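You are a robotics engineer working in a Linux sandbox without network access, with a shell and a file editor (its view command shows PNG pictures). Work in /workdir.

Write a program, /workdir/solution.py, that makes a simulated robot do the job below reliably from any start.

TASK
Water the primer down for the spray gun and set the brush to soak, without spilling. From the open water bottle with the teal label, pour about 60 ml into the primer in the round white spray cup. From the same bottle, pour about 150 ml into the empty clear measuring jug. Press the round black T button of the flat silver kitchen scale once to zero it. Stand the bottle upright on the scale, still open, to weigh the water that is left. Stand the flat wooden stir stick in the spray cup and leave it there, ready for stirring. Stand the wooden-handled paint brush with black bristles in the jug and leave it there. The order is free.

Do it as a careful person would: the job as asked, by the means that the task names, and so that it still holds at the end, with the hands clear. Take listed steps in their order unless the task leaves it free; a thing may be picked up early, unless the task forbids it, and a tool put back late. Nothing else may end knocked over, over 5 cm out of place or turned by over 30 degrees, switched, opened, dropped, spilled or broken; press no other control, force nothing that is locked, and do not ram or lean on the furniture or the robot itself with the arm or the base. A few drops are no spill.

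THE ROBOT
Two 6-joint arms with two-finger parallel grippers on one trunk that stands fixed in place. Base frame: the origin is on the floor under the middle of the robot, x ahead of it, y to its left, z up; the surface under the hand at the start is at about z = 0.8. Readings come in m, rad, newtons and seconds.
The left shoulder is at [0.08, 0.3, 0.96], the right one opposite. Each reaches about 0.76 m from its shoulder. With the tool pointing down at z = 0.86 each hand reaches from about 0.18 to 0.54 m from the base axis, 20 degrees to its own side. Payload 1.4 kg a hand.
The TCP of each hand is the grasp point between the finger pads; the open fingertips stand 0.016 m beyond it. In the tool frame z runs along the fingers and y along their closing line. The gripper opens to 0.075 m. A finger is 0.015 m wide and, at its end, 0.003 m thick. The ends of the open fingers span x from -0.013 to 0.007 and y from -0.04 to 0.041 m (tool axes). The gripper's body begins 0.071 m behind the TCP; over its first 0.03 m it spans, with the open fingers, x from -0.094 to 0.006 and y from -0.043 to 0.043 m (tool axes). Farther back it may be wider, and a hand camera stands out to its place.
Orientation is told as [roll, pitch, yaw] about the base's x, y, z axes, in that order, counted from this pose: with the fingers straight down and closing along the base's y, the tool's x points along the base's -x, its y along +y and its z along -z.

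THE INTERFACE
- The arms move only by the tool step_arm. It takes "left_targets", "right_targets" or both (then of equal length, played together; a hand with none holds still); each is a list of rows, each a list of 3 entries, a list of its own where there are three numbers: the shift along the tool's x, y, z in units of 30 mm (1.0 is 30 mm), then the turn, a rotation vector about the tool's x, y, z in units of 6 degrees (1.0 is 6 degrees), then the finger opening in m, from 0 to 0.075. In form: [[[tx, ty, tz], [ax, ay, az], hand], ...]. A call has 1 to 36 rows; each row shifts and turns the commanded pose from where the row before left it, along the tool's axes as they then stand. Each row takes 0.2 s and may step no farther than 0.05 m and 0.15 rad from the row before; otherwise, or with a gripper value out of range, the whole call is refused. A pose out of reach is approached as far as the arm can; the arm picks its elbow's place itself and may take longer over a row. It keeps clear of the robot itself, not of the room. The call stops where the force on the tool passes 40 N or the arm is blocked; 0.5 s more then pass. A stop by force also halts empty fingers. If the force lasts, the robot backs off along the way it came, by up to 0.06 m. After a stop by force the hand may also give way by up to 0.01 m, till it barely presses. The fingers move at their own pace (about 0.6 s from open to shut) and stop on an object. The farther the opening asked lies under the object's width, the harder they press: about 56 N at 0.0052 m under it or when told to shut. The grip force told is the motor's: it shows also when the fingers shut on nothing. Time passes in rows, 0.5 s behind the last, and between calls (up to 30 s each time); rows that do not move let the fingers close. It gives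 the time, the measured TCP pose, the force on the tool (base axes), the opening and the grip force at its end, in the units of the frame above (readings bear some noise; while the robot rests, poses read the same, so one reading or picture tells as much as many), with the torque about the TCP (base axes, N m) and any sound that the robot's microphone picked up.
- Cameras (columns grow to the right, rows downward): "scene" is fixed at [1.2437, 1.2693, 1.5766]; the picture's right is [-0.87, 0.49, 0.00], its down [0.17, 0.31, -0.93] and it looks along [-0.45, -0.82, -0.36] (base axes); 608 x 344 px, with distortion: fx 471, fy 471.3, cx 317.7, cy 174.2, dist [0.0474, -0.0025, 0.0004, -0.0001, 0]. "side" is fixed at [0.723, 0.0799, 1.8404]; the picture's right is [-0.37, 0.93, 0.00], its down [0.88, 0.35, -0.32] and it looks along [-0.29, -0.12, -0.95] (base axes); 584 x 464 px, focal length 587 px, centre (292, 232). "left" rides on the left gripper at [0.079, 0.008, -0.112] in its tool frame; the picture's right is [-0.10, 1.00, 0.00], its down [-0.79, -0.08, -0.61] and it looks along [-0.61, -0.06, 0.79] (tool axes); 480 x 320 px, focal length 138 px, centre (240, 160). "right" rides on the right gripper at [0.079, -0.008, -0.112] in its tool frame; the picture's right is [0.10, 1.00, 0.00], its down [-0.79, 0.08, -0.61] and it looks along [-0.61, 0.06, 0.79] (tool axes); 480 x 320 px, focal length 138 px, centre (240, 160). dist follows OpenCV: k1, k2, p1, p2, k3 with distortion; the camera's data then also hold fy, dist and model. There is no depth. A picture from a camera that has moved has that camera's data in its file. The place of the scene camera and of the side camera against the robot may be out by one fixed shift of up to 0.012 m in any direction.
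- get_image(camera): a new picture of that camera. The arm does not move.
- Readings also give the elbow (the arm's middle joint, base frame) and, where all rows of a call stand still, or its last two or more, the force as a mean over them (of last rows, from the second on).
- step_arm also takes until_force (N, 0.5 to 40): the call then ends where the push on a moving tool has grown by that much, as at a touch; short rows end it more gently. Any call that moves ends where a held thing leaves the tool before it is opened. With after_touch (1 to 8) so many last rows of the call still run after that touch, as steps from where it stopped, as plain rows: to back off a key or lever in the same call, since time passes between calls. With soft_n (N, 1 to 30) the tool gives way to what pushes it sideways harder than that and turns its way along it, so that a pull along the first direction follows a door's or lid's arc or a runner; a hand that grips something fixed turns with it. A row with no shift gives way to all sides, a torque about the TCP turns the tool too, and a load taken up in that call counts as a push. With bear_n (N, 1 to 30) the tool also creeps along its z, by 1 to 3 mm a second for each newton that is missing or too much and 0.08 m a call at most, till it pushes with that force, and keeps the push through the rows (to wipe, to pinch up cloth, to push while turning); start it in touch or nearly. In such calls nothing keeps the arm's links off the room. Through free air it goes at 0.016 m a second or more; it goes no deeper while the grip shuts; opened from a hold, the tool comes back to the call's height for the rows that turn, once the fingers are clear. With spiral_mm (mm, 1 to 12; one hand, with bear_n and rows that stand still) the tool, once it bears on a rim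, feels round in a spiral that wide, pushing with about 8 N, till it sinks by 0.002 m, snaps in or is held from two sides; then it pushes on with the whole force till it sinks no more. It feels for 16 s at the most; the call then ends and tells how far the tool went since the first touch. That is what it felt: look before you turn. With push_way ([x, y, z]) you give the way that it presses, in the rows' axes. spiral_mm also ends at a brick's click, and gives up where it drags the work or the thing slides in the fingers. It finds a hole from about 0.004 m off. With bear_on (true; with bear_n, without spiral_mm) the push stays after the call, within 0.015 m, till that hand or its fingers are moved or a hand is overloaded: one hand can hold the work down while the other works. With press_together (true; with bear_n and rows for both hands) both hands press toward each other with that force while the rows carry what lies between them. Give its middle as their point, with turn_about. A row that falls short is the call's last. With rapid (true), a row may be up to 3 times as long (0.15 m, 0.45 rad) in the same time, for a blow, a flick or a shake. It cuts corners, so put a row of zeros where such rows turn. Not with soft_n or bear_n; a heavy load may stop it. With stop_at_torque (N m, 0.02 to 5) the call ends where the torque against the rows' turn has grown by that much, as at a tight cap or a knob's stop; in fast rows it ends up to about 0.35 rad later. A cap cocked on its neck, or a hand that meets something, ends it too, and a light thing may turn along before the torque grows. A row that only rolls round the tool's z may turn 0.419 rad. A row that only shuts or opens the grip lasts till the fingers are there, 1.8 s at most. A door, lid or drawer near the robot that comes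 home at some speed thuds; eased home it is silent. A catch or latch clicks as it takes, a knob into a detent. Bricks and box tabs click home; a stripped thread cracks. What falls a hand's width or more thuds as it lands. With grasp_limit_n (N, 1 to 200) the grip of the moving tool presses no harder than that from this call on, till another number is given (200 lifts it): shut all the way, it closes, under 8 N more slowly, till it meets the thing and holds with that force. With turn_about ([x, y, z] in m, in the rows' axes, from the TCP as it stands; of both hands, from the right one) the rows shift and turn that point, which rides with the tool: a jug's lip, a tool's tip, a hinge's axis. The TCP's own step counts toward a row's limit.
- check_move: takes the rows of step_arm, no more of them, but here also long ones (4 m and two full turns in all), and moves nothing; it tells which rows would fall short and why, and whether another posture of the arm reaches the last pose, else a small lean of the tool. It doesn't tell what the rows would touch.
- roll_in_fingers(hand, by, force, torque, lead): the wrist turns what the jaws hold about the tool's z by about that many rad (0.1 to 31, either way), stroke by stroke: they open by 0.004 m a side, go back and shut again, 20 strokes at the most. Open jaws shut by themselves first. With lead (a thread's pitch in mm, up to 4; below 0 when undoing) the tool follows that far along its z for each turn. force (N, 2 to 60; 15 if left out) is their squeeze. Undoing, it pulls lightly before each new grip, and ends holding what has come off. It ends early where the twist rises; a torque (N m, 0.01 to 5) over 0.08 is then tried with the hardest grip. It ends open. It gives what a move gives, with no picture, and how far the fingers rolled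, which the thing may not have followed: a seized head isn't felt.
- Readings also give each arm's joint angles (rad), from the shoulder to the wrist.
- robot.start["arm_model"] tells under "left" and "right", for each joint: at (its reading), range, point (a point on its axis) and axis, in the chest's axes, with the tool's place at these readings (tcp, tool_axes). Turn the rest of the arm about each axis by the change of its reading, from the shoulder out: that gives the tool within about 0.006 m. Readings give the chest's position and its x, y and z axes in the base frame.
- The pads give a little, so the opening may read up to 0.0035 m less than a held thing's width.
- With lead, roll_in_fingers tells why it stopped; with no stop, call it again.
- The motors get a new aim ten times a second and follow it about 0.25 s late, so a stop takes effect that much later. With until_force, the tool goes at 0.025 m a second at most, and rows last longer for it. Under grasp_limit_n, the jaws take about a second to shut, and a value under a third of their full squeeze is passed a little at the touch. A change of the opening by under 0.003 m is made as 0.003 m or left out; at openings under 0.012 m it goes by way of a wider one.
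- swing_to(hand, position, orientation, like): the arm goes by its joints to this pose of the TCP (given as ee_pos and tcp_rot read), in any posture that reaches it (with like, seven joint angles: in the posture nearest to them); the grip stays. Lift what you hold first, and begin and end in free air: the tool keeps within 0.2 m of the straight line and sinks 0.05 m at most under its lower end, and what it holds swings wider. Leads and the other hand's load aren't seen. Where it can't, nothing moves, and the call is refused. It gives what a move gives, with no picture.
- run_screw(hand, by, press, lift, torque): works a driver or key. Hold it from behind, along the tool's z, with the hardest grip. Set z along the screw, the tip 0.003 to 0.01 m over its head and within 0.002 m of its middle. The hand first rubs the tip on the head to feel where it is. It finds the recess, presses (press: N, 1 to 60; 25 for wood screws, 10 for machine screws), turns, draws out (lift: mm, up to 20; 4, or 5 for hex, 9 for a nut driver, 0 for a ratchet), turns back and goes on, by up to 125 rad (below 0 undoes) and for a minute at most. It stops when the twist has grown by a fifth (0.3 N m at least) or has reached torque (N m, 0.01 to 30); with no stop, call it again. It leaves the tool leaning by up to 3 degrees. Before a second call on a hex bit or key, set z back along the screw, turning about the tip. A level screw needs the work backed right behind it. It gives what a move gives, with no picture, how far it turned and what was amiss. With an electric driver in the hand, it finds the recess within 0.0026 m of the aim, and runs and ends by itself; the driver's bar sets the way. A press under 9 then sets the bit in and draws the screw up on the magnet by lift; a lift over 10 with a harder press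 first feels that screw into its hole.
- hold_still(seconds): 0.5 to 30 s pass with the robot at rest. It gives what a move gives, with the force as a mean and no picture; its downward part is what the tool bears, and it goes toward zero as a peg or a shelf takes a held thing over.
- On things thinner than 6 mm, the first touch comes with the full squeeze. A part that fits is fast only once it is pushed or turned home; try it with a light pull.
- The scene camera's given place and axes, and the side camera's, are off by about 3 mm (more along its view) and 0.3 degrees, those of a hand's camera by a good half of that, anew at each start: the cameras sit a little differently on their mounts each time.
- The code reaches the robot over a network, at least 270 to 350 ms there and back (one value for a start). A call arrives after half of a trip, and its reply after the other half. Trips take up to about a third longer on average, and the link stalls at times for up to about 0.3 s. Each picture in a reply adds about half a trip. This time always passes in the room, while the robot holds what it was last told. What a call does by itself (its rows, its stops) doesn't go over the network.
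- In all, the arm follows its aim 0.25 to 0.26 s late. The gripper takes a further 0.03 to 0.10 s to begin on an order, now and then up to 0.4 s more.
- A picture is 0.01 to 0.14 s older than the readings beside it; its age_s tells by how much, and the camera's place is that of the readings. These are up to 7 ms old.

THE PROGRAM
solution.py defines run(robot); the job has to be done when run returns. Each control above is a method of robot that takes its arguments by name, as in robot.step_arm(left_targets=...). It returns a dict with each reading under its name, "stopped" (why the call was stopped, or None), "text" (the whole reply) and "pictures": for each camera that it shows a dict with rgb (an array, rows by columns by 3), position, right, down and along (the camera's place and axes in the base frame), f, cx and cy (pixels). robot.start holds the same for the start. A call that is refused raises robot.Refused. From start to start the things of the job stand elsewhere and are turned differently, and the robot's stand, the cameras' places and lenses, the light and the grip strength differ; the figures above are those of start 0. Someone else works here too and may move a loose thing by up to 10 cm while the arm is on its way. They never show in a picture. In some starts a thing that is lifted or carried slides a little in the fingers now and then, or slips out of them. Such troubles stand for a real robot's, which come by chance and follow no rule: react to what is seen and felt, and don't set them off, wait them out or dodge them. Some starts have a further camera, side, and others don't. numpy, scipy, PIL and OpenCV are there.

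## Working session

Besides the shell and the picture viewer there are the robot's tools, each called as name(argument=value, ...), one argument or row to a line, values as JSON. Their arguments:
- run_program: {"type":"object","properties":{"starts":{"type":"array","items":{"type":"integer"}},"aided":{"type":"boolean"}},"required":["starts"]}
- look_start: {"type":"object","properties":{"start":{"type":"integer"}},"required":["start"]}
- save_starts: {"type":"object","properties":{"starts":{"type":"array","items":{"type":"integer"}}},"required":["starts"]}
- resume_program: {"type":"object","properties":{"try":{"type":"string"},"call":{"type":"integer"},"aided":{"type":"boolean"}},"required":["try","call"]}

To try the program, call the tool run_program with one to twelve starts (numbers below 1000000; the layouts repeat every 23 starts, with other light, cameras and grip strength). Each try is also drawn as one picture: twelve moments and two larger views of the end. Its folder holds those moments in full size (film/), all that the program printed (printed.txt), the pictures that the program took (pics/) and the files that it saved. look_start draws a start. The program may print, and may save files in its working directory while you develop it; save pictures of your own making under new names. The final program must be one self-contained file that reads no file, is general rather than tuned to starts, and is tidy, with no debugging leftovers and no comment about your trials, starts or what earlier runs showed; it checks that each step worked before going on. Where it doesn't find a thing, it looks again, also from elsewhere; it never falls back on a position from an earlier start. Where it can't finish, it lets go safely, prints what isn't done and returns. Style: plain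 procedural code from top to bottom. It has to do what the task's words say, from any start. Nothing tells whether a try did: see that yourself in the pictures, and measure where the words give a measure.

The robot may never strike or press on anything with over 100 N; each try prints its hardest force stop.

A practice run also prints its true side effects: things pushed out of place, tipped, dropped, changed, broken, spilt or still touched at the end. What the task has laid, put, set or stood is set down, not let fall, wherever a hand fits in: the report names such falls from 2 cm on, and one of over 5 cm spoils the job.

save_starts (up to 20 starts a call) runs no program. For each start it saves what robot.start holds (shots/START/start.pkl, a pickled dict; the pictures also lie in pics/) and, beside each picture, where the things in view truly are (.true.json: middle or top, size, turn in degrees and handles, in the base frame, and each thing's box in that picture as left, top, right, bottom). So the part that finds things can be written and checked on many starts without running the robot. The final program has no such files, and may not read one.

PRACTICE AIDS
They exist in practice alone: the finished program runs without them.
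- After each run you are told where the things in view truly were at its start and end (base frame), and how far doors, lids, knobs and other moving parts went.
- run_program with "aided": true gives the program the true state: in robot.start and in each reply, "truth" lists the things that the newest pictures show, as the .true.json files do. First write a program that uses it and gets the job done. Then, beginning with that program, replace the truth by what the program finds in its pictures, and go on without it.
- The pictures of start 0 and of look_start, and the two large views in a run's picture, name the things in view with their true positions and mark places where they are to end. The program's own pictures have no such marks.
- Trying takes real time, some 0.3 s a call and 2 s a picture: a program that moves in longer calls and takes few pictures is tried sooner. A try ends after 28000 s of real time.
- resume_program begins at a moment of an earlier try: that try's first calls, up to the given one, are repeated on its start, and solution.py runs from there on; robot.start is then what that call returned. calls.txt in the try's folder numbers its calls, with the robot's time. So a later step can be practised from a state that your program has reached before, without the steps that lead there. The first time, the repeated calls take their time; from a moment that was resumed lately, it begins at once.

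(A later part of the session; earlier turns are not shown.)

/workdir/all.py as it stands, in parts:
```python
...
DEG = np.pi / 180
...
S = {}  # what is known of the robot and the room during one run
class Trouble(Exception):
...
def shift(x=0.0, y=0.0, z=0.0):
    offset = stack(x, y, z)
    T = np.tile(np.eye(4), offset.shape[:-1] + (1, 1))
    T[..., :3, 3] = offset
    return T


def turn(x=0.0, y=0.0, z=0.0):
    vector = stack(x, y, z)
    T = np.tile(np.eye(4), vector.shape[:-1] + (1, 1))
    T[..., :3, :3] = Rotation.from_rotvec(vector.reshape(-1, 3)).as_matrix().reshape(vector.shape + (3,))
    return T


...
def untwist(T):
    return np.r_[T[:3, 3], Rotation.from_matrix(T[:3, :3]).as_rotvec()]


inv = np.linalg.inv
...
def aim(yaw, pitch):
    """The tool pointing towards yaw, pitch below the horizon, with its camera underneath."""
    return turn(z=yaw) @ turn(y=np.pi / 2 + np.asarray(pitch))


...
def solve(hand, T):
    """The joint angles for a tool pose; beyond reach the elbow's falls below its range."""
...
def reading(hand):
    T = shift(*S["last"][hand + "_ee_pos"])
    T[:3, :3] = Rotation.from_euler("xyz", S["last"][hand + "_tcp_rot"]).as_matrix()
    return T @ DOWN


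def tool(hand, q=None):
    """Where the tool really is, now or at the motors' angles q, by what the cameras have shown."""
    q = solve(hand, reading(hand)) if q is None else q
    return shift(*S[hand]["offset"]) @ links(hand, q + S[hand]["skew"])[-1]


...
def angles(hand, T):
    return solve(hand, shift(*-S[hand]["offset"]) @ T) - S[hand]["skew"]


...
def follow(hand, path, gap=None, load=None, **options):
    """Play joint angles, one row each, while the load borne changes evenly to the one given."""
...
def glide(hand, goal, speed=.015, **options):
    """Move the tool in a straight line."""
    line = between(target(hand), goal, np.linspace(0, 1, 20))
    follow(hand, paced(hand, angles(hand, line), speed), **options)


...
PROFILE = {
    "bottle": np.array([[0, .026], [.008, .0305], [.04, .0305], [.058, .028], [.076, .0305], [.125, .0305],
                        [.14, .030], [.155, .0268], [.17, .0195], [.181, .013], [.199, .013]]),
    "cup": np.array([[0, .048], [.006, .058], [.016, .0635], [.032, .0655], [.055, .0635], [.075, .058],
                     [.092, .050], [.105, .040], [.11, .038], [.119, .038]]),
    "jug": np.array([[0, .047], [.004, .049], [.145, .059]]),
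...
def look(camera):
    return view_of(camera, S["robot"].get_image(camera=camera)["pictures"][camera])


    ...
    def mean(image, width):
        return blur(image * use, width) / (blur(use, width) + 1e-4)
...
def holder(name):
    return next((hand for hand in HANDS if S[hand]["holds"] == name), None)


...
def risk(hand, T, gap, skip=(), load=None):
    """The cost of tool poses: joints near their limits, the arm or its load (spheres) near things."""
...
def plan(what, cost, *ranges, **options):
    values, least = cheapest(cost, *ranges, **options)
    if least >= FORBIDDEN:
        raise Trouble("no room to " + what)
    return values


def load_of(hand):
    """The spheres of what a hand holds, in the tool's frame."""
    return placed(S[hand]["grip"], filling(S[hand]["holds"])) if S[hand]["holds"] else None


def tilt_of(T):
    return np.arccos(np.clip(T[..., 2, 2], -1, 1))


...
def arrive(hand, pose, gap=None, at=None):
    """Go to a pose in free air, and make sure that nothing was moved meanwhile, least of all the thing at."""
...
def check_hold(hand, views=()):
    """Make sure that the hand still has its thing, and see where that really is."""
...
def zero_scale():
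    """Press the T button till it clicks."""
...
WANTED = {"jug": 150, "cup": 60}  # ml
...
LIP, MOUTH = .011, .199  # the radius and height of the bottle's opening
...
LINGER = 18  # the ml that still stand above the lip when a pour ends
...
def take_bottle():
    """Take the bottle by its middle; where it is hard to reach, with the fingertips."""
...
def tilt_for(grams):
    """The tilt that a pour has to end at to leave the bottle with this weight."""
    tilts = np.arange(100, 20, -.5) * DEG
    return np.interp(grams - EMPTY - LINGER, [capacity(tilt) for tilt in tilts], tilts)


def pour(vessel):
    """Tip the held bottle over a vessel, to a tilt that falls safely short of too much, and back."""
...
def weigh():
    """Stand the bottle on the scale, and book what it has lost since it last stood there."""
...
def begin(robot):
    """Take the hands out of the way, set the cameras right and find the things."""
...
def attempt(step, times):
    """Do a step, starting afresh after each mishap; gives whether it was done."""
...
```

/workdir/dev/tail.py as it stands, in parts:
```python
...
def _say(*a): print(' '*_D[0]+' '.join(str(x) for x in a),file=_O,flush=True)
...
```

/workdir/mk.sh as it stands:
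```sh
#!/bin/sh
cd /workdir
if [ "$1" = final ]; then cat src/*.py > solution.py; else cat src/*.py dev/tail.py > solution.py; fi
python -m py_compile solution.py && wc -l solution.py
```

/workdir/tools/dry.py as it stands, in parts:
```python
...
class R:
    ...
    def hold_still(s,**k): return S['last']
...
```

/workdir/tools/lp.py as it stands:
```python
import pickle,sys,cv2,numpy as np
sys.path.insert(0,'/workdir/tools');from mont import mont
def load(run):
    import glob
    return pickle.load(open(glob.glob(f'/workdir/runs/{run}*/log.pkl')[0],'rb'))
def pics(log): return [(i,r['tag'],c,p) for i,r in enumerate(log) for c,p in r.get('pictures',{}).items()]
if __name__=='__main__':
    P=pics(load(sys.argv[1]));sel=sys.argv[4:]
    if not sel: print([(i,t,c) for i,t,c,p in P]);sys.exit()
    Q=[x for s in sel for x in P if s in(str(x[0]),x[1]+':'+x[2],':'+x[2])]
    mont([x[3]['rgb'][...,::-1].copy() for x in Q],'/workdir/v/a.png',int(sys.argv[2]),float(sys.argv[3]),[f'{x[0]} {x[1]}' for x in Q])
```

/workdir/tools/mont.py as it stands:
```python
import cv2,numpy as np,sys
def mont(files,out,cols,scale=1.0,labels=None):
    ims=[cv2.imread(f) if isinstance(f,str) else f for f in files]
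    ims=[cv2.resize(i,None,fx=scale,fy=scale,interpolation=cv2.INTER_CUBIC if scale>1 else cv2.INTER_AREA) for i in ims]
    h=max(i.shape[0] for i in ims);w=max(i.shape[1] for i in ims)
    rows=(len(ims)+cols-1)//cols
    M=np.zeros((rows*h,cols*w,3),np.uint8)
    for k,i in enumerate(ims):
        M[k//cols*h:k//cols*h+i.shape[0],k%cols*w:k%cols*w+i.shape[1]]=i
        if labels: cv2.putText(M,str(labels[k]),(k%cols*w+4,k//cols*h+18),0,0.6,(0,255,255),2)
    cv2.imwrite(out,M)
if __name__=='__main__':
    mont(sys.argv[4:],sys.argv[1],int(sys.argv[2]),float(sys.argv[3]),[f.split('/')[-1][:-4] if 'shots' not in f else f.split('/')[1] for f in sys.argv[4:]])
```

```bash
cd /workdir && sed -n 1,90p runs/017_start13/out.txt | cut -c1-190
```

```text
> begin #1 t=None real=0
   l #1 n=8 at [0.394 0.3   0.991] err [-1  0  0] [0.  0.6 0.1] op 0.0749 0.0 F [-5.3, 0.1, -2.0]
 > park left #2 t=2.3 real=2
  plan bent cost 0.77
    l #2 n=27 at [0.29 0.45 1.05] err [-3 -1 -1] [ 0.1  0.3 -0. ] op 0.0749 0.0 F [1.5, 2.1, 2.4]
   r #4 n=8 at [ 0.399 -0.298  0.986] err [-2  0  1] [-0. -0. -0.] op 0.0749 0.1 F [-4.8, -0.2, -2.2]
 > park right #5 t=12.3 real=8
  plan bent cost 0.39
    r #5 n=22 at [ 0.29 -0.45  1.05] err [0 1 1] [-0.3 -0.4 -0.2] op 0.0749 0.0 F [0.2, -1.5, 2.7]
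 cal left True [-18   3   0] [-3.8  0.1 -1.6] q=0.37
 cal right True [ 5  0 -3] [ 2.2  2.  -0.5] q=0.56
 survey sca 0.63/129>0.63[-4  1] bot 0.59/239>0.59[-6  4] cup 0.53/133>0.53[-5  2] jug 0.33/172>0.33 sti 0.79/136>0.79[-4  2] bru 0.50/101>0.50[-6  6] ['scale', 'bottle', 'cup', 'jug', 'stic
> zero_scale #9 t=18.7 real=26
 plan [0.   1.36] cost 0.00
   l #9 n=16 at [0.451 0.176 0.906] err [-3  1  0] [0.2 0.5 0.1] op 0.0 37.5 F [-0.3, 0.9, -0.4]
 survey sca 0.67/102[-4 12] bot 0.59/239[-6  4] cup 0.52/133[-5  2] jug 0.31/172 sti 0.77/123[-4  3] bru 0.50/101[-5  6] 
 cal left True [-18   1   0] [-3.3 -0.  -1.7] q=0.46
 fit scale left12 q=0.93 w=68 moved [ -2 -13   0] [0.  0.  0.1] | vs truth [-5 -1  0] tilt 0.0/0
   l #13 n=7 at [0.449 0.174 0.861] err [ 0  1 -3] [ 0.2 -0.1  0.3] op 0.0 37.6 F [0.7, 0.3, 1.0]
 cal left True [-17   2   1] [-3.1 -0.1 -1.7] q=0.38
 fit scale left14 q=0.89 w=68 moved [0 0 0] [ 0.   0.  -0.5] | vs truth [-5 -1  0] tilt 0.0/0
   l #15 n=4 at [0.449 0.175 0.844] err [ 0  1 -2] [ 0.2 -0.1  0.1] op 0.0 37.8 F [1.1, 0.6, 1.3]
 ! 16 ['heard: click']
   l #16 n=8 at [0.449 0.175 0.829] err [0 0 4] [ 0.2 -0.1  0.1] op 0.0 37.9 F [-1.7, 1.2, 5.1]
   l #17 n=9 at [0.449 0.175 0.896] err [-2  1  0] [0.3 0.5 0.1] op 0.0 37.4 F [0.5, -0.7, -2.5]
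> take_bottle #18 t=45.4 real=48
 plan [-0.185  0.021  0.125  0.012] cost 12.43
   l #18 n=18 at [0.7   0.198 0.957] err [-1  0 -2] [0.1 0.4 0.1] op 0.0749 0.0 F [-3.4, 0.4, 2.2]
 survey sca 0.60/102[-3  1] bot 0.59/239[-6  4] cup 0.60/87[-4  1] jug 0.36/145 sti 0.83/129[-4  2] bru 0.64/59[-5  6] 
 fit bottle left21 q=0.49 w=135 moved [-1  1 -4] [-0.3  0.1  0. ] | vs truth [-8  5 -4] tilt 0.3/0
   l #22 n=8 at [0.749 0.188 0.926] err [-2  1  1] [0.1 0.2 0.2] op 0.0749 0.0 F [-7.6, 0.7, 0.8]
 fit bottle left23 q=0.56 w=154 moved [ 0  0 -3] [-0.5  0.8 -0. ] | vs truth [-6  4 -3] tilt 0.9/0
   l #24 n=9 at [0.808 0.177 0.925] err [ -2   0 -15] [ 0.4  2.  -0. ] op 0.0749 0.1 F [5.5, -0.6, -1.4]
   l #25 n=1 at [0.808 0.177 0.925] err [ 3 -2 31] [-0.6 -4.8 -0.2] op 0.0482 7.9 F [8.3, -1.3, 0.8]
   l #26 n=3 at [0.808 0.177 0.925] err [ 3 -2 36] [-0.7 -6.  -0.1] op 0.0482 7.8 F [7.7, -1.5, 1.1]
   l #27 n=5 at [0.808 0.177 0.925] err [ 3 -3 42] [-0.8 -6.8 -0.1] op 0.0482 7.5 F [10.2, -1.0, -2.0]
   l #28 n=9 at [0.793 0.18  0.985] err [ 0 -1 26] [-0.3 -4.3  0.1] op 0.0482 7.5 F [-7.6, 1.1, -3.7]
> stand_bottle scale #29 t=66.5 real=137
 plan [0.449] cost 0.95
 plan bent cost 0.26
 ! 29 ['stopped in row 1 (left hand): the held thing left the tool; the commanded pose is now the measured one']
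 TROUBLE the arm was stopped: stopped in row 1 (left hand): the held thing left the tool; the commanded pose is now the measured one
> recover #30 t=68.2 real=150
 plan [0. 0.] cost 2.48
 > park left #30 t=68.2 real=150
    l #30 n=32 at [0.45 0.45 1.1 ] err [16  3 23] [2.9 3.2 0.4] op 0.0 40.3 F [1.0, 0.2, -0.8]
 plan [0. 0.] cost 0.00
 > park right #32 t=76.7 real=159
 survey sca 0.62/129>0.62[-3  1] cup 0.53/133>0.53[-5  2] jug 0.33/172>0.33 sti 0.80/136>0.80[-4  2] bru 0.50/101>0.50[-5  6] 
> stand_bottle scale #34 t=76.7 real=168
 plan [0.45] cost 0.95
   l #34 n=19 at [0.551 0.229 1.024] err [ 2 -1 29] [-2.  -5.3 -0.1] op 0.0 39.8 F [-4.8, 3.0, 1.1]
 survey sca 0.61/108[-3  1] cup 0.63/100[-5  2] jug 0.32/172 sti 0.89/112[-4  4] bru 0.51/94[-5  6] 
 TROUBLE the bottle has slipped out
> recover #37 t=89.2 real=181
 plan [0. 0.] cost 0.00
 > park left #37 t=89.2 real=181
    l #37 n=18 at [0.29 0.45 1.05] err [-1 -1  1] [-0.1 -0.5  0.3] op 0.0 40.0 F [-2.8, -1.7, -4.6]
 plan [0. 0.] cost 0.00
 > park right #39 t=96.3 real=189
 survey sca 0.63/129>0.63[-3  1] bot 0.47/233>0.59[-6  4] cup 0.53/133>0.53[-5  2] jug 0.32/172>0.32 sti 0.80/136>0.80[-4  2] bru 0.50/101>0.50[-5  6] ['bottle']
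> take_bottle #41 t=96.3 real=197
 plan [-0.159  0.146  0.125  0.001] cost 0.69
   l #41 n=22 at [0.678 0.2   0.971] err [-1 -1  1] [ 0.1 -0.  -0.3] op 0.0749 0.0 F [-8.5, 1.7, 1.4]
 survey sca 0.59/103[-3  1] bot 0.58/235[-6  4] cup 0.63/91[-4  1] jug 0.35/151 sti 0.86/125[-4  2] bru 0.64/60[-5  6] 
 fit bottle left44 q=0.53 w=138 moved [-3 -3  3] [-0.1  0.1  0. ] | vs truth [-9  1  3] tilt 0.1/0
   l #45 n=8 at [0.727 0.192 0.933] err [ 0 -1  0] [ 0.2 -0.1 -0. ] op 0.0749 0.0 F [-6.2, 2.0, 1.6]
 fit bottle left46 q=0.53 w=158 moved [-1 -1 -1] [0.4 0.2 0. ] | vs truth [-7  3 -1] tilt 0.5/0
   l #47 n=8 at [0.786 0.182 0.925] err [ 1 -1  6] [ 0.1 -0.5 -0.1] op 0.0749 0.1 F [-3.6, 0.6, 1.5]
   l #48 n=1 at [0.786 0.182 0.925] err [1 0 3] [ 0.3 -0.1  0.2] op 0.0554 8.3 F [-1.4, 0.6, 1.2]
   l #49 n=3 at [0.786 0.182 0.925] err [1 0 3] [ 0.3 -0.1  0.2] op 0.0554 9.0 F [-1.7, 0.8, 1.8]
   l #50 n=5 at [0.786 0.182 0.925] err [2 0 4] [ 0.1 -0.9  0.3] op 0.0554 8.8 F [-10.2, 1.7, -1.7]
   l #51 n=9 at [0.771 0.185 0.987] err [ -2   0 -10] [0.4 0.9 0.2] op 0.0554 8.5 F [5.1, -0.9, -3.7]
> stand_bottle scale #52 t=126.0 real=254
 plan [-0.699] cost 0.00
   l #52 n=16 at [0.558 0.228 0.991] err [ 0  0 -1] [-0.   0.2 -0.1] op 0.0554 8.5 F [5.5, -0.7, -4.2]
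 survey sca 0.62/110[-3  1] cup 0.60/103[-5  2] jug 0.32/172 sti 0.90/111[-4  2] bru 0.50/97>0.50[-5  6] 
 fit bottle side53+scene54 q=0.54 w=196 moved [ -3 -11   1] [ 0.   0.6 -0. ] | vs truth [-8  2  2] tilt 0.7/0
 fit bottle side53+scene54 q=0.53 w=195 moved [ -3 -11   1] [-0. -0.  0.] | vs truth [-8  3  2] tilt 0.2/0
   l #55 n=12 at [0.561 0.239 0.94 ] err [-1 -1  4] [-0.2 -0.5 -0.2] op 0.0554 8.4 F [-0.5, -0.1, 2.3]
   l #56 n=5 at [0.561 0.239 0.94 ] err [-1 -1  3] [-0.3 -0.8 -0.5] op 0.0554 8.3 F [-2.1, -1.3, 2.4]
   l #57 n=1 at [0.561 0.239 0.94 ] err [-2  0  1] [-0.  -0.4 -0.3] op 0.0749 0.1 F [-2.1, -0.5, 1.4]
   l #58 n=10 at [0.5   0.29  0.952] err [-1  0 -1] [0.  0.5 0.2] op 0.0749 0.1 F [3.4, -0.5, -2.3]
> read_scale #59 t=142.2 real=296
 plan [-0.035  0.9    0.157] cost 5.46
 plan bent cost 0.72
   l #59 n=21 at [0.473 0.231 0.892] err [-2  0 -1] [ 0.2  0.3 -0.1] op 0.0749 0.0 F [-4.2, 0.2, -0.2]
 fit scale left60 q=0.82 w=80 moved [4 5 1] [-0.7 -0.3  0.7] | vs truth [1 6 1] tilt 0.7/0
 display 346
WEIGH 346 {'jug': 0, 'cup': 0} bias 0.0
```

```bash
cd /workdir && for r in 016_start0 017_start13 017_start14 017_start20 017_start21 017_start22 017_start6; do echo $r; grep -h "POURED\|WEIGH" runs/$r/out.txt | tr -d "{}'" | awk '/POURED/{p=$2" "$4" "$6} /WEIGH/{print "  ",p,"->",$2,$4,$6,"bias",$8}'; done
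```

```text
016_start0
    -> 346 0, 0 bias 0.0
   jug 85.39 65 -> 233 113, 0 bias -0.37
   jug 87.1 71 -> 201 145, 0 bias -0.31
   cup 89.79 72 -> 165 145, 36 bias 0.47
   cup 90.89 74 -> 143 145, 58 bias 0.36
017_start13
    -> 346 0, 0 bias 0.0
   jug 85.37 64 -> 258 88, 0 bias 0.89
   jug 88.9 70 -> 191 155, 0 bias 0.97
   cup 91.78 73 -> 130 155, 61 bias 0.5
017_start14
    -> 346 0, 0 bias 0.0
   jug 85.55 63 -> 256 90, 0 bias 0.97
   jug 88.45 69 -> 196 150, 0 bias 0.78
   cup 90.85 72 -> 158 150, 38 bias 1.15
   cup 91.82 75 -> 126 150, 70 bias 0.3
017_start20
    -> 346 0, 0 bias 0.0
   jug 86.37 67 -> 204 142, 0 bias -0.89
   cup 88.67 73 -> 175 142, 29 bias -0.11
   cup 90.14 73 -> 159 142, 45 bias 0.5
   cup 90.92 76 -> 132 142, 72 bias -0.25
017_start21
    -> 346 0, 0 bias 0.0
   jug 87.17 68 -> 189 157, 0 bias -0.86
   cup 89.71 74 -> 143 157, 46 bias -0.82
   cup 90.78 76 -> 126 157, 63 bias -0.73
017_start22
    -> 346 0, 0 bias 0.0
   jug 85.64 64 -> 242 104, 0 bias 0.35
   jug 87.88 71 -> 192 154, 0 bias -0.0
   cup 90.61 72 -> 148 154, 44 bias 0.36
   cup 91.21 74 -> 145 154, 47 bias 0.79
   cup 91.58 75 -> 128 154, 64 bias 0.18
017_start6
    -> 346 0, 0 bias 0.0
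   jug 86.04 65 -> 231 115, 0 bias 0.18
   jug 87.54 71 -> 203 143, 0 bias 0.23
   cup 90.31 73 -> 150 143, 53 bias 0.17
   cup 91.01 75 -> 149 143, 54 bias 0.81
   cup 91.24 75 -> 144 143, 59 bias 0.76
```

```bash
cd /workdir && cat > tools/c2.py <<'E'
from env import *
for run in ('016_start0','017_start14','017_start20','017_start21','017_start22','017_start6','017_start13'):
    L=load(run);print(run)
    for i,r in enumerate(L):
        if r['tag']=='hold_still':
            S.clear();S.update(r['S']);S['last']=r;a=S['left']
            q=solve('left',reading('left'));T=tool('left');B=T@a['grip']
            S['last']=L[i-2]['read'];q0=solve('left',reading('left'))
            nxt=next(x for x in L[i:] if x['S']['grams']!=r['S']['grams'] or x is L[-1])
            # sensitivity of tilt to joints, grip
            J=[(tilt_of(tool('left',q+1e-4*e)@a['grip'])-tilt_of(B))/1e-4 for e in np.eye(6)]
            gy=(tilt_of(T@turn(y=1e-4)@a['grip'])-tilt_of(B))/1e-4
            g=untwist(a['grip']@aim(0,.22))
            print(f" {r['S']['pouring'][0]} tilt {tilt_of(B)/DEG:.2f} g {r['S']['grams']}>{nxt['S']['grams']} bias {(tilt_of(B)-tilt_for(nxt['S']['grams']))/DEG:5.2f} q",q.round(2),'dq',((q-q0)/DEG).round(0),'J',np.round(J,1),f'gy {gy:.2f} grip',(g[3:]/DEG).round(1),'op',r['left_opening'])
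E
cd tools && python c2.py
```

```text
016_start0
 jug tilt 85.39 g 346>233 bias -0.37 q [-0.74  0.91  1.11 -0.25  0.46  1.47] dq [-1.  0.  0. -6.  6. 21.] J [0.  0.3 0.3 0.3 0.2 1. ] gy 0.17 grip [-0.   0.1  0. ] op 0.0572
 jug tilt 87.10 g 233>201 bias -0.31 q [-0.74  0.96  0.99 -0.2   0.47  1.5 ] dq [-1.  1. -2. -2.  5. 17.] J [0.  0.3 0.3 0.3 0.2 1. ] gy 0.17 grip [ 0.   0.2 -0. ] op 0.0562
 cup tilt 89.79 g 201>165 bias  0.47 q [-0.38  0.53  1.93 -0.74 -0.27  1.67] dq [-1. -2.  1. -3.  4. 16.] J [ 0.  -0.5 -0.5 -0.5  0.1  1. ] gy 0.15 grip [0.  0.2 0. ] op 0.0562
 cup tilt 90.89 g 165>143 bias  0.36 q [-0.37  0.52  1.93 -0.75 -0.28  1.69] dq [-1. -1.  1. -4.  3. 15.] J [ 0.  -0.5 -0.5 -0.5  0.1  1. ] gy 0.14 grip [0.  0.2 0. ] op 0.0569
017_start14
 jug tilt 85.55 g 346>256 bias  0.97 q [-0.72  0.79  1.34 -0.42  0.38  1.38] dq [-1.  1.  1. -5.  6. 21.] J [0.  0.2 0.2 0.2 0.2 1. ] gy 0.17 grip [-0.  0.  0.] op 0.0551
 jug tilt 88.45 g 256>196 bias  0.78 q [-0.72  0.78  1.34 -0.43  0.4   1.44] dq [-2.  1. -1. -5.  6. 19.] J [0.  0.2 0.2 0.2 0.2 1. ] gy 0.15 grip [-0.  -0.2  0. ] op 0.0552
 cup tilt 90.85 g 196>158 bias  1.15 q [-0.6   0.4   2.13 -0.86  0.53  1.47] dq [-2.  2. -0. -7.  5. 20.] J [0.  0.3 0.3 0.3 0.2 1. ] gy 0.14 grip [-0.  -3.2 -0. ] op 0.0554
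 cup tilt 91.82 g 158>126 bias  0.30 q [-0.53  0.33  2.22 -0.9   0.41  1.5 ] dq [-2. -1. -0. -4.  5. 18.] J [0.  0.2 0.2 0.2 0.1 1. ] gy 0.13 grip [ 0.  -0.2  0. ] op 0.0556
017_start20
 jug tilt 86.37 g 346>204 bias -0.89 q [-0.6   0.85  1.26 -0.35 -0.3   1.57] dq [ -1.  -2.   5. -10.   5.  19.] J [ 0.  -0.5 -0.5 -0.5  0.1  1. ] gy 0.15 grip [ 0.  -0.2 -0. ] op 0.0573
 cup tilt 88.67 g 204>175 bias -0.11 q [-0.25  0.8   1.5  -0.55 -0.38  1.61] dq [-1. -2.  2. -4.  3. 14.] J [ 0.  -0.6 -0.6 -0.6  0.1  1. ] gy 0.14 grip [ 0.   0.1 -0. ] op 0.0575
 cup tilt 90.14 g 175>159 bias  0.50 q [-0.25  0.8   1.51 -0.56 -0.37  1.63] dq [-1. -1.  1. -4.  3. 14.] J [ 0.  -0.6 -0.6 -0.6  0.1  1. ] gy 0.14 grip [-0.  -0.2 -0. ] op 0.0553
 cup tilt 90.92 g 159>132 bias -0.25 q [-0.25  0.8   1.51 -0.56 -0.38  1.65] dq [-1. -2.  2. -5.  3. 14.] J [ 0.  -0.6 -0.6 -0.6  0.1  1. ] gy 0.14 grip [-0.   0.1 -0. ] op 0.056
017_start21
 jug tilt 87.17 g 346>189 bias -0.86 q [-0.42  0.7   1.54 -0.51 -0.54  1.58] dq [ -1.  -1.   4. -10.   5.  18.] J [ 0.  -0.7 -0.7 -0.7  0.1  1. ] gy 0.14 grip [0. 0. 0.] op 0.0564
 cup tilt 89.71 g 189>143 bias -0.82 q [-0.28  0.36  2.24 -0.93  0.4   1.49] dq [-1. -1. -1. -2.  4. 18.] J [0.  0.2 0.2 0.2 0.1 1. ] gy 0.11 grip [-0.   0.1 -0. ] op 0.0564
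 cup tilt 90.78 g 143>126 bias -0.73 q [-0.28  0.36  2.24 -0.93  0.41  1.5 ] dq [-1. -1. -1. -2.  4. 16.] J [0.  0.2 0.2 0.2 0.1 1. ] gy 0.12 grip [ 0. -0.  0.] op 0.0561
017_start22
 jug tilt 85.64 g 346>242 bias  0.35 q [-0.76  1.12  0.85 -0.41  0.56  1.53] dq [-0.  1.  1. -8.  2. 23.] J [0.  0.3 0.3 0.3 0.  1. ] gy 0.01 grip [-0.  0. -0.] op 0.0558
 jug tilt 87.88 g 242>192 bias -0.00 q [-0.76  1.13  0.84 -0.4   0.56  1.57] dq [-0.  0.  1. -5.  2. 19.] J [0.  0.3 0.3 0.3 0.  1. ] gy 0.03 grip [0.  0.2 0. ] op 0.0564
 cup tilt 90.61 g 192>148 bias  0.36 q [-0.57  0.68  1.68 -0.68  0.56  1.58] dq [-1. -1. -2. -2.  5. 19.] J [0.  0.3 0.3 0.3 0.1 1. ] gy 0.14 grip [ 0.   0.1 -0. ] op 0.0564
 cup tilt 91.21 g 148>145 bias  0.79 q [-0.57  0.67  1.68 -0.68  0.56  1.6 ] dq [-1. -1. -2. -3.  4. 17.] J [0.  0.3 0.3 0.3 0.1 1. ] gy 0.13 grip [0.  0.4 0. ] op 0.0561
 cup tilt 91.58 g 145>128 bias  0.18 q [-0.57  0.67  1.68 -0.68  0.56  1.6 ] dq [-1. -1. -1. -3.  4. 17.] J [0.  0.3 0.3 0.3 0.1 1. ] gy 0.14 grip [-0.   0.3  0. ] op 0.0561
017_start6
 jug tilt 86.04 g 346>231 bias  0.18 q [-0.48  0.85  1.22 -0.3  -0.07  1.53] dq [-1. -1.  3. -7.  6. 20.] J [-0.  -0.3 -0.3 -0.3  0.2  1. ] gy 0.18 grip [-0.   0.1 -0. ] op 0.0568
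 jug tilt 87.54 g 231>203 bias  0.23 q [-0.5   0.87  1.17 -0.27 -0.05  1.56] dq [-1. -1.  2. -4.  5. 16.] J [ 0.  -0.3 -0.3 -0.3  0.2  1. ] gy 0.19 grip [ 0.  0. -0.] op 0.0551
 cup tilt 90.31 g 203>150 bias  0.17 q [-0.56  0.64  1.62 -0.19  1.22  1.13] dq [-1.  1. -3. -4.  6. 22.] J [0.  0.8 0.8 0.8 0.3 0.9] gy 0.17 grip [-0.  -3.6  0. ] op 0.0558
 cup tilt 91.01 g 150>149 bias  0.81 q [-0.57  0.62  1.63 -0.17  1.24  1.13] dq [-1.  1. -3. -4.  6. 20.] J [0.  0.8 0.8 0.8 0.3 0.9] gy 0.17 grip [ 0.  -4.2  0. ] op 0.0575
 cup tilt 91.24 g 149>144 bias  0.76 q [-0.56  0.59  1.7  -0.3   1.17  1.21] dq [-1.  1. -2. -1.  5. 19.] J [0.  0.8 0.8 0.8 0.2 1. ] gy 0.17 grip [ 0.  -0.3 -0. ] op 0.0558
017_start13
 jug tilt 85.37 g 346>258 bias  0.89 q [-0.73  1.03  0.9  -0.06  0.89  1.36] dq [-1.  2. -3. -5.  6. 23.] J [0.  0.6 0.6 0.6 0.2 1. ] gy 0.14 grip [-0.  -0.1  0. ] op 0.0558
 jug tilt 88.90 g 258>191 bias  0.97 q [-0.74  1.02  0.95 -0.1   0.9   1.42] dq [-1.  1. -2. -3.  5. 22.] J [0.  0.6 0.6 0.6 0.2 1. ] gy 0.15 grip [ 0. -0. -0.] op 0.0554
 cup tilt 91.78 g 191>130 bias  0.50 q [-0.22  0.62  1.78 -0.57 -0.69  1.8 ] dq [-1. -2.  4. -8.  3. 14.] J [ 0.  -0.8 -0.8 -0.8  0.1  1. ] gy 0.16 grip [ 0. -0. -0.] op 0.0565
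```

```bash
cd /workdir && cat > tools/c3.py <<'E'
from env import *
L=load('017_start22')
i=[i for i,r in enumerate(L) if r['tag']=='hold_still'][2]
print(L[i].keys());print(L[i]['text']);print(L[i].get('truth'))
for k in range(i,i+8):
    for t in L[k].get('truth',[]):
        if t['name'] in('water bottle','spray cup'): print(k,t)
E
cd tools && python c3.py; ls ../runs/017_start22; cat ../runs/017_start22/*.txt | tail -5 | cut -c1-600
```

```text
dict_keys(['stopped', 'text', 't', 'left_ee_pos', 'left_tcp_rot', 'left_contact_force', 'left_mean force', 'left_torque', 'left_opening', 'left_gripper_force', 'left_joint angles', 'left_elbow', 'right_ee_pos', 'right_tcp_rot', 'right_contact_force', 'right_mean force', 'right_torque', 'right_opening', 'right_gripper_force', 'right_joint angles', 'right_elbow', 'chest position', 'chest axes', 'truth', 'pictures', 'tag', 'kw', 'S', 'read', 'tr'])
t: 303.2
left_ee_pos: [0.6259, 0.0839, 1.0166]
left_tcp_rot: [1.482, 0.066, -1.586]
left_contact_force: [-0.6, 1.5, -2.0]
left_mean force: [-0.77, 1.01, -3.15]
left_torque: [-0.05, 0.09, -0.03]
left_opening: 0.0564
left_gripper_force: 9.0
left_joint angles: [0.574, 0.679, 0.0, 1.672, -0.674, 2.131, -1.581]
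left_elbow: [0.2161, 0.199, 1.1658]
right_ee_pos: [0.2904, -0.4487, 1.0509]
right_tcp_rot: [0.004, -0.583, -0.595]
right_contact_force: [-0.5, 1.9, -0.2]
right_mean force: [0.07, 0.1, -0.06]
right_torque: [-0.04, 0.0, -0.06]
right_opening: 0.0751
right_gripper_force: 0.1
right_joint angles: [-0.571, -0.328, 0.0, 1.874, 1.011, 1.581, 0.021]
right_elbow: [0.0051, -0.265, 1.2099]
chest position: [0.0001, -0.0001, 0.96]
chest axes: [[1.0, 0.0, 0.0], [0.0, 1.0, 0.0], [0.0, 0.0, 1.0]]
[{'name': 'kitchen scale tare button', 'centre': [0.504, 0.125, 0.819], 'handles': [[0.504, 0.125, 0.82]], 'moves': 'slides', 'axis': [0.0, 0.0, -1.0], 'now': -0.0, 'shut_open': [0.0, 0.002]}, {'name': 'water bottle', 'centre': [0.632, 0.081, 1.004], 'size': [0.062, 0.062, 0.199], 'yaw': 165.0, 'tilt': 90, 'foot_top_z': [0.959, 1.048]}, {'name': 'spray cup', 'centre': [0.6, -0.022, 0.859], 'size': [0.131, 0.131, 0.119], 'yaw': -87.0, 'tilt': 0, 'foot_top_z': [0.8, 0.919]}, {'name': 'measuring jug', 'centre': [0.624, -0.197, 0.872], 'size': [0.173, 0.12, 0.145], 'yaw': -15.0, 'tilt': 0, 'foot_top_z': [0.8, 0.945], 'handles': [[0.702, -0.218, 0.88]]}, {'name': 'kitchen scale pan', 'top': [0.608, 0.18, 0.818], 'size': [0.146, 0.14], 'yaw': -90.0}, {'name': 'stir stick', 'centre': [0.469, -0.099, 0.802], 'size': [0.305, 0.028, 0.004], 'yaw': 77.0, 'tilt': 0, 'foot_top_z': [0.8, 0.803]}, {'name': 'paint brush', 'centre': [0.469, -0.315, 0.808], 'size': [0.22, 0.051, 0.017], 'yaw': -180.0, 'tilt': 0, 'foot_top_z': [0.8, 0.817], 'handles': [[0.533, -0.315, 0.808]]}, {'name': 'kitchen scale', 'centre': [0.59, 0.18, 0.809], 'size': [0.17, 0.22, 0.018], 'yaw': -90.0, 'tilt': 0, 'foot_top_z': [0.8, 0.818]}, {'name': 'water bottle cap', 'centre': [0.46, 0.22, 0.805], 'size': [0.03, 0.03, 0.01], 'yaw': -90.0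, 'tilt': 0, 'foot_top_z': [0.8, 0.81]}, {'name': 'paint can key', 'centre': [0.984, 0.221, 0.803], 'size': [0.125, 0.035, 0.005], 'yaw': -51.0, 'tilt': 0, 'foot_top_z': [0.801, 0.806]}]
112 {'name': 'water bottle', 'centre': [0.632, 0.081, 1.004], 'size': [0.062, 0.062, 0.199], 'yaw': 165.0, 'tilt': 90, 'foot_top_z': [0.959, 1.048]}
112 {'name': 'spray cup', 'centre': [0.6, -0.022, 0.859], 'size': [0.131, 0.131, 0.119], 'yaw': -87.0, 'tilt': 0, 'foot_top_z': [0.8, 0.919]}
113 {'name': 'water bottle', 'centre': [0.631, 0.079, 0.973], 'size': [0.062, 0.062, 0.199], 'yaw': -177.0, 'tilt': 72, 'foot_top_z': [0.901, 1.045]}
113 {'name': 'spray cup', 'centre': [0.6, -0.022, 0.859], 'size': [0.131, 0.131, 0.119], 'yaw': -87.0, 'tilt': 0, 'foot_top_z': [0.8, 0.919]}
114 {'name': 'water bottle', 'centre': [0.613, 0.17, 0.968], 'size': [0.062, 0.062, 0.199], 'yaw': 167.0, 'tilt': 1, 'foot_top_z': [0.868, 1.068]}
114 {'name': 'spray cup', 'centre': [0.6, -0.022, 0.859], 'size': [0.131, 0.131, 0.119], 'yaw': -87.0, 'tilt': 0, 'foot_top_z': [0.8, 0.919]}
115 {'name': 'water bottle', 'centre': [0.608, 0.177, 0.961], 'size': [0.062, 0.062, 0.199], 'yaw': 166.0, 'tilt': 1, 'foot_top_z': [0.861, 1.06]}
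115 {'name': 'spray cup', 'centre': [0.6, -0.022, 0.859], 'size': [0.131, 0.131, 0.119], 'yaw': -87.0, 'tilt': 0, 'foot_top_z': [0.8, 0.919]}
116 {'name': 'water bottle', 'centre': [0.608, 0.177, 0.961], 'size': [0.062, 0.062, 0.199], 'yaw': 166.0, 'tilt': 1, 'foot_top_z': [0.861, 1.06]}
116 {'name': 'spray cup', 'centre': [0.6, -0.022, 0.859], 'size': [0.131, 0.131, 0.119], 'yaw': -87.0, 'tilt': 0, 'foot_top_z': [0.8, 0.919]}
117 {'name': 'water bottle', 'centre': [0.608, 0.177, 0.961], 'size': [0.062, 0.062, 0.199], 'yaw': 166.0, 'tilt': 1, 'foot_top_z': [0.861, 1.06]}
117 {'name': 'spray cup', 'centre': [0.6, -0.022, 0.859], 'size': [0.131, 0.131, 0.119], 'yaw': -87.0, 'tilt': 0, 'foot_top_z': [0.8, 0.919]}
118 {'name': 'water bottle', 'centre': [0.611, 0.179, 0.918], 'size': [0.062, 0.062, 0.199], 'yaw': 166.0, 'tilt': 1, 'foot_top_z': [0.818, 1.018]}
118 {'name': 'spray cup', 'centre': [0.6, -0.022, 0.859], 'size': [0.131, 0.131, 0.119], 'yaw': -87.0, 'tilt': 0, 'foot_top_z': [0.8, 0.919]}
119 {'name': 'water bottle', 'centre': [0.611, 0.179, 0.918], 'size': [0.062, 0.062, 0.199], 'yaw': 166.0, 'tilt': 1, 'foot_top_z': [0.818, 1.018]}
119 {'name': 'spray cup', 'centre': [0.6, -0.022, 0.859], 'size': [0.131, 0.131, 0.119], 'yaw': -87.0, 'tilt': 0, 'foot_top_z': [0.8, 0.919]}
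calls.txt
film
film.png
log.pkl
out.txt
pics
printed.txt
solution.py
 fit brush side261+scene262 q=0.21 w=119 moved [-3  0  0] [ 0.  0. -1.] | vs truth [-143  -38  -92] tilt 0.0/59
 fit brush side261+scene262 q=0.16 w=121 moved [ 2 -1  0] [ 0.   0.  -0.5] | vs truth [-118  -35  -92] tilt 0.0/59
 fit brush side261+scene262 q=0.18 w=108 moved [ 5 -1  0] [ 0.   0.  -0.5] | vs truth [-307  237  -92] tilt 0.0/59
END {'jug': 154, 'cup': 64} 128 t 683.3 real 1665 calls 265
By the scale, the jug got 154 ml and the cup 64 ml.
```

```bash
cd /workdir && cat > dev/resume.py <<'E'
def _dip(vessel,over,n):
    hand, arm = "left", S["left"]
    thr=tilt_for(S["grams"])+S.get("bias",0)
    first, full = tilt_for(S["grams"] + LINGER) - 14 * DEG, thr+4*DEG
    def tipped(tilt, toward, spin, height, rise):
        lip = shift(z=PROFILE[vessel][-1, 0] + height + rise * (full - tilt)) @ turn(z=toward) @ shift(x=-.008)
        bottle = lip @ turn(y=tilt) @ shift(x=-LIP, z=-MOUTH) @ turn(z=np.pi / 2 + spin)
        return shift(*S["things"][vessel][:3, 3]) @ bottle @ inv(arm["grip"])
    def cost(toward, spin, height, rise):
        T = tipped(np.linspace(first, full, 4)[:, None], toward, spin, height, rise)
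        return risk(hand, T, .056, ("bottle",), load_of(hand)).mean(0) + 60 * height + 10 * rise + 8 * spin ** 2
    def go(tilts): follow(hand, angles(hand, tipped(np.asarray(tilts), *way)))
    same = S["way"].get(vessel)
    ranges = np.transpose([same, same]) if same else ((-2.9, -.8), (-.7, .1))
    way = plan("pour", cost, *ranges, (.03, .1), (0, .15))
    check_hold(hand, arrive(hand, tipped(first, *way), at=vessel))
    glide(hand, tipped(first, *way))
    go(np.linspace(first,thr-3*DEG,13)[1:])
    now=tilt_of(tool(hand) @ arm["grip"]);lag=thr-3*DEG-now
    look('left');i=len(_L)-1
    peak=thr+over*DEG+lag
    if n>=30:
        go(np.linspace(thr-3*DEG,peak,6)[1:]);S["last"] = S["robot"].hold_still(seconds=8);end=tilt_of(tool(hand) @ arm["grip"]);look('left');go(np.linspace(peak,first,11)[1:])
    else:
        end=0;go(np.r_[np.linspace(thr-3*DEG,peak,4)[1:],[peak]*n,np.linspace(peak,first,8)[1:]])
    S["pouring"], S["way"] = (vessel, None), {vessel: tuple(way[:2])}
    g=S['grams'];weigh();_say('DIP',i,over,n,g,S['grams'],round(thr/DEG,2),round(now/DEG,2),round(end/DEG,2))
def _run(robot):
    begin(robot);zero_scale();weigh()
    WANTED['jug']=125;take_bottle();pour('jug');weigh()
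    rng=np.random.default_rng(int(S['things']['cup'][0,3]*1e4))
    opts=[(2,0),(2,3),(2,8),(3.5,0),(3.5,2),(3.5,5),(5,0),(5,2),(.5,40),(1,40),(1,10)]
    for k in rng.permutation(len(opts)):
        if S['grams']<95: break
        def step():
            if not holder('bottle'): take_bottle()
            _dip('jug',*opts[k])
        attempt(step,2)
E
./mk.sh
```

```text
1477 solution.py
```

run_program(
  starts=[2,4,5,7,8],
  aided=true,
)

```text
start 2: the program ran to its end; ended at 980 s after 382 calls; force stops 0; side effects: none; picture: runs/020_start2/film.png
truly, at the start (base frame, m): kitchen scale tare button middle [0.404, 0.225, 0.819], slid to -0.0 (shut 0.0, open 0.002); water bottle middle [0.766, 0.191, 0.9], turned -144.0 degrees; spray cup middle [0.473, 0.073, 0.859], turned -71.0 degrees; measuring jug middle [0.56, -0.134, 0.873], turned 85.0 degrees; kitchen scale pan top [0.508, 0.28, 0.818], turned -90.0 degrees; stir stick middle [0.33, 0.058, 0.802], turned 93.0 degrees; paint brush middle [0.369, -0.215, 0.808], turned -180.0 degrees; water bottle cap middle [0.36, 0.32, 0.805], turned -90.0 degrees; kitchen scale middle [0.49, 0.28, 0.809], turned -90.0 degrees
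truly, at the end (base frame, m): kitchen scale tare button middle [0.404, 0.225, 0.819], slid to -0.0 (shut 0.0, open 0.002); water bottle middle [0.515, 0.284, 0.918], turned -60.0 degrees; spray cup middle [0.473, 0.073, 0.859], turned -71.0 degrees; measuring jug middle [0.56, -0.134, 0.873], turned 85.0 degrees; kitchen scale pan top [0.508, 0.28, 0.818], turned -90.0 degrees; stir stick middle [0.33, 0.058, 0.802], turned 93.0 degrees; paint brush middle [0.369, -0.215, 0.808], turned -180.0 degrees; water bottle cap middle [0.36, 0.32, 0.805], turned -90.0 degrees; kitchen scale middle [0.49, 0.28, 0.809], turned -90.0 degrees
truly, parts that move: kitchen scale tare button slides from 0 (shut) to 2 (open) mm: -0 at the start, -0 to 2 on the way, -0 at the end

start 4: the program ran to its end; ended at 981 s after 382 calls; force stops 0; side effects: none; picture: runs/020_start4/film.png
truly, at the start (base frame, m): kitchen scale tare button middle [0.404, 0.175, 0.819], slid to -0.0 (shut 0.0, open 0.002); water bottle middle [0.701, 0.051, 0.9], turned -78.0 degrees; spray cup middle [0.539, 0.014, 0.86], turned -108.0 degrees; measuring jug middle [0.532, -0.161, 0.873], turned -179.0 degrees; kitchen scale pan top [0.508, 0.23, 0.818], turned -90.0 degrees; stir stick middle [0.396, -0.037, 0.802], turned 98.0 degrees; paint brush middle [0.369, -0.265, 0.808], turned -180.0 degrees; water bottle cap middle [0.36, 0.27, 0.805], turned -90.0 degrees; kitchen scale middle [0.49, 0.23, 0.809], turned -90.0 degrees
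truly, at the end (base frame, m): kitchen scale tare button middle [0.404, 0.175, 0.819], slid to -0.0 (shut 0.0, open 0.002); water bottle middle [0.514, 0.233, 0.917], turned -31.0 degrees; spray cup middle [0.539, 0.014, 0.86], turned -108.0 degrees; measuring jug middle [0.533, -0.161, 0.873], turned -179.0 degrees; kitchen scale pan top [0.508, 0.23, 0.818], turned -90.0 degrees; stir stick middle [0.396, -0.037, 0.802], turned 98.0 degrees; paint brush middle [0.369, -0.265, 0.808], turned -180.0 degrees; water bottle cap middle [0.36, 0.27, 0.805], turned -90.0 degrees; kitchen scale middle [0.49, 0.23, 0.809], turned -90.0 degrees
truly, parts that move: kitchen scale tare button slides from 0 (shut) to 2 (open) mm: -0 at the start, -0 to 2 on the way, -0 at the end; gun battery latch turns from 0 (shut) to 45 (open) degrees: -0 at the start, -0 to -0 on the way, -0 at the end

start 5: the program ran to its end; ended at 1028 s after 384 calls; force stops 0; side effects: none; picture: runs/020_start5/film.png
truly, at the start (base frame, m): kitchen scale tare button middle [0.454, 0.175, 0.819], slid to -0.0 (shut 0.0, open 0.002); water bottle middle [0.778, 0.157, 0.9], turned -77.0 degrees; spray cup middle [0.611, 0.016, 0.86], turned -119.0 degrees; measuring jug middle [0.57, -0.175, 0.872], turned -90.0 degrees; kitchen scale pan top [0.558, 0.23, 0.818], turned -90.0 degrees; stir stick middle [0.383, -0.032, 0.802], turned -86.0 degrees; paint brush middle [0.419, -0.265, 0.808], turned -180.0 degrees; water bottle cap middle [0.41, 0.27, 0.805], turned -90.0 degrees; kitchen scale middle [0.54, 0.23, 0.809], turned -90.0 degrees
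truly, at the end (base frame, m): kitchen scale tare button middle [0.454, 0.175, 0.819], slid to -0.0 (shut 0.0, open 0.002); water bottle middle [0.567, 0.234, 0.918], turned -77.0 degrees; spray cup middle [0.611, 0.016, 0.86], turned -119.0 degrees; measuring jug middle [0.57, -0.175, 0.872], turned -90.0 degrees; kitchen scale pan top [0.558, 0.23, 0.818], turned -90.0 degrees; stir stick middle [0.383, -0.032, 0.802], turned -86.0 degrees; paint brush middle [0.419, -0.265, 0.808], turned -180.0 degrees; water bottle cap middle [0.41, 0.27, 0.805], turned -90.0 degrees; kitchen scale middle [0.54, 0.23, 0.809], turned -90.0 degrees
truly, parts that move: kitchen scale tare button slides from 0 (shut) to 2 (open) mm: -0 at the start, -0 to 1.6 on the way, -0 at the end

start 7: the program ran to its end; ended at 995 s after 380 calls; force stops 0; side effects: none; picture: runs/020_start7/film.png
truly, at the start (base frame, m): kitchen scale tare button middle [0.354, 0.175, 0.819], slid to -0.0 (shut 0.0, open 0.002); water bottle middle [0.682, 0.081, 0.9], turned -138.0 degrees; spray cup middle [0.469, 0.045, 0.859], turned -4.0 degrees; measuring jug middle [0.462, -0.116, 0.872], turned 176.0 degrees; kitchen scale pan top [0.458, 0.23, 0.818], turned -90.0 degrees; stir stick middle [0.327, -0.027, 0.802], turned -89.0 degrees; paint brush middle [0.319, -0.265, 0.808], turned -180.0 degrees; kitchen scale middle [0.44, 0.23, 0.809], turned -90.0 degrees; water bottle cap middle [0.31, 0.27, 0.805], turned -90.0 degrees; paint can key middle [0.834, 0.271, 0.803], turned -51.0 degrees
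truly, at the end (base frame, m): kitchen scale tare button middle [0.354, 0.175, 0.819], slid to -0.0 (shut 0.0, open 0.002); water bottle middle [0.463, 0.232, 0.918], turned 31.0 degrees; spray cup middle [0.469, 0.045, 0.859], turned -4.0 degrees; measuring jug middle [0.462, -0.116, 0.872], turned 176.0 degrees; kitchen scale pan top [0.458, 0.23, 0.818], turned -90.0 degrees; stir stick middle [0.327, -0.027, 0.802], turned -89.0 degrees; paint brush middle [0.319, -0.265, 0.808], turned -180.0 degrees; water bottle cap middle [0.31, 0.27, 0.805], turned -90.0 degrees; kitchen scale middle [0.44, 0.23, 0.809], turned -90.0 degrees
truly, parts that move: kitchen scale tare button slides from 0 (shut) to 2 (open) mm: -0 at the start, -0 to 2 on the way, -0 at the end
Mishap: the bottle is not where it was

start 8: the program ran to its end; ended at 130 s after 52 calls; force stops 0; side effects: water bottle tipped; water bottle is still touched; water bottle does not stay where it was left; picture: runs/020_start8/film.png
truly, at the start (base frame, m): kitchen scale tare button middle [0.354, 0.075, 0.819], slid to -0.0 (shut 0.0, open 0.002); water bottle middle [0.688, 0.101, 0.9], turned 180.0 degrees; spray cup middle [0.466, -0.057, 0.859], turned -90.0 degrees; measuring jug middle [0.483, -0.216, 0.872], turned 5.0 degrees; kitchen scale pan top [0.458, 0.13, 0.818], turned -90.0 degrees; stir stick middle [0.277, -0.093, 0.802], turned -96.0 degrees; paint brush middle [0.319, -0.365, 0.808], turned -180.0 degrees; water bottle cap middle [0.31, 0.17, 0.805], turned -90.0 degrees; kitchen scale middle [0.44, 0.13, 0.809], turned -90.0 degrees
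truly, at the end (base frame, m): kitchen scale tare button middle [0.354, 0.075, 0.819], slid to -0.0 (shut 0.0, open 0.002); water bottle middle [0.563, -0.178, 0.963], turned -89.0 degrees; spray cup middle [0.466, -0.057, 0.859], turned -90.0 degrees; measuring jug middle [0.483, -0.216, 0.872], turned 5.0 degrees; kitchen scale pan top [0.458, 0.13, 0.818], turned -90.0 degrees; stir stick middle [0.277, -0.093, 0.802], turned -96.0 degrees; paint brush middle [0.319, -0.365, 0.808], turned -180.0 degrees; kitchen scale middle [0.44, 0.13, 0.809], turned -90.0 degrees; dust sheet middle [0.925, -0.1, 0.8], its own corners [[0.525, 0.52, 0.8], [0.525, -0.72, 0.8], [1.325, -0.72, 0.8], [1.325, 0.52, 0.8]], 100% lying open
truly, parts that move: kitchen scale tare button slides from 0 (shut) to 2 (open) mm: -0 at the start, -0 to 2 on the way, -0 at the end
ine 1416, in g
    try: r=f(*a,**k)
           ~^^^^^^^^
  File "solution.py", line 212, in follow
    raise Trouble("the arm was stopped: " + S["last"]["stopped"])
<run_path>.Trouble: the arm was stopped: stopped in row 4 (left hand): the arm was blocked; the commanded pose is now the measured one
```

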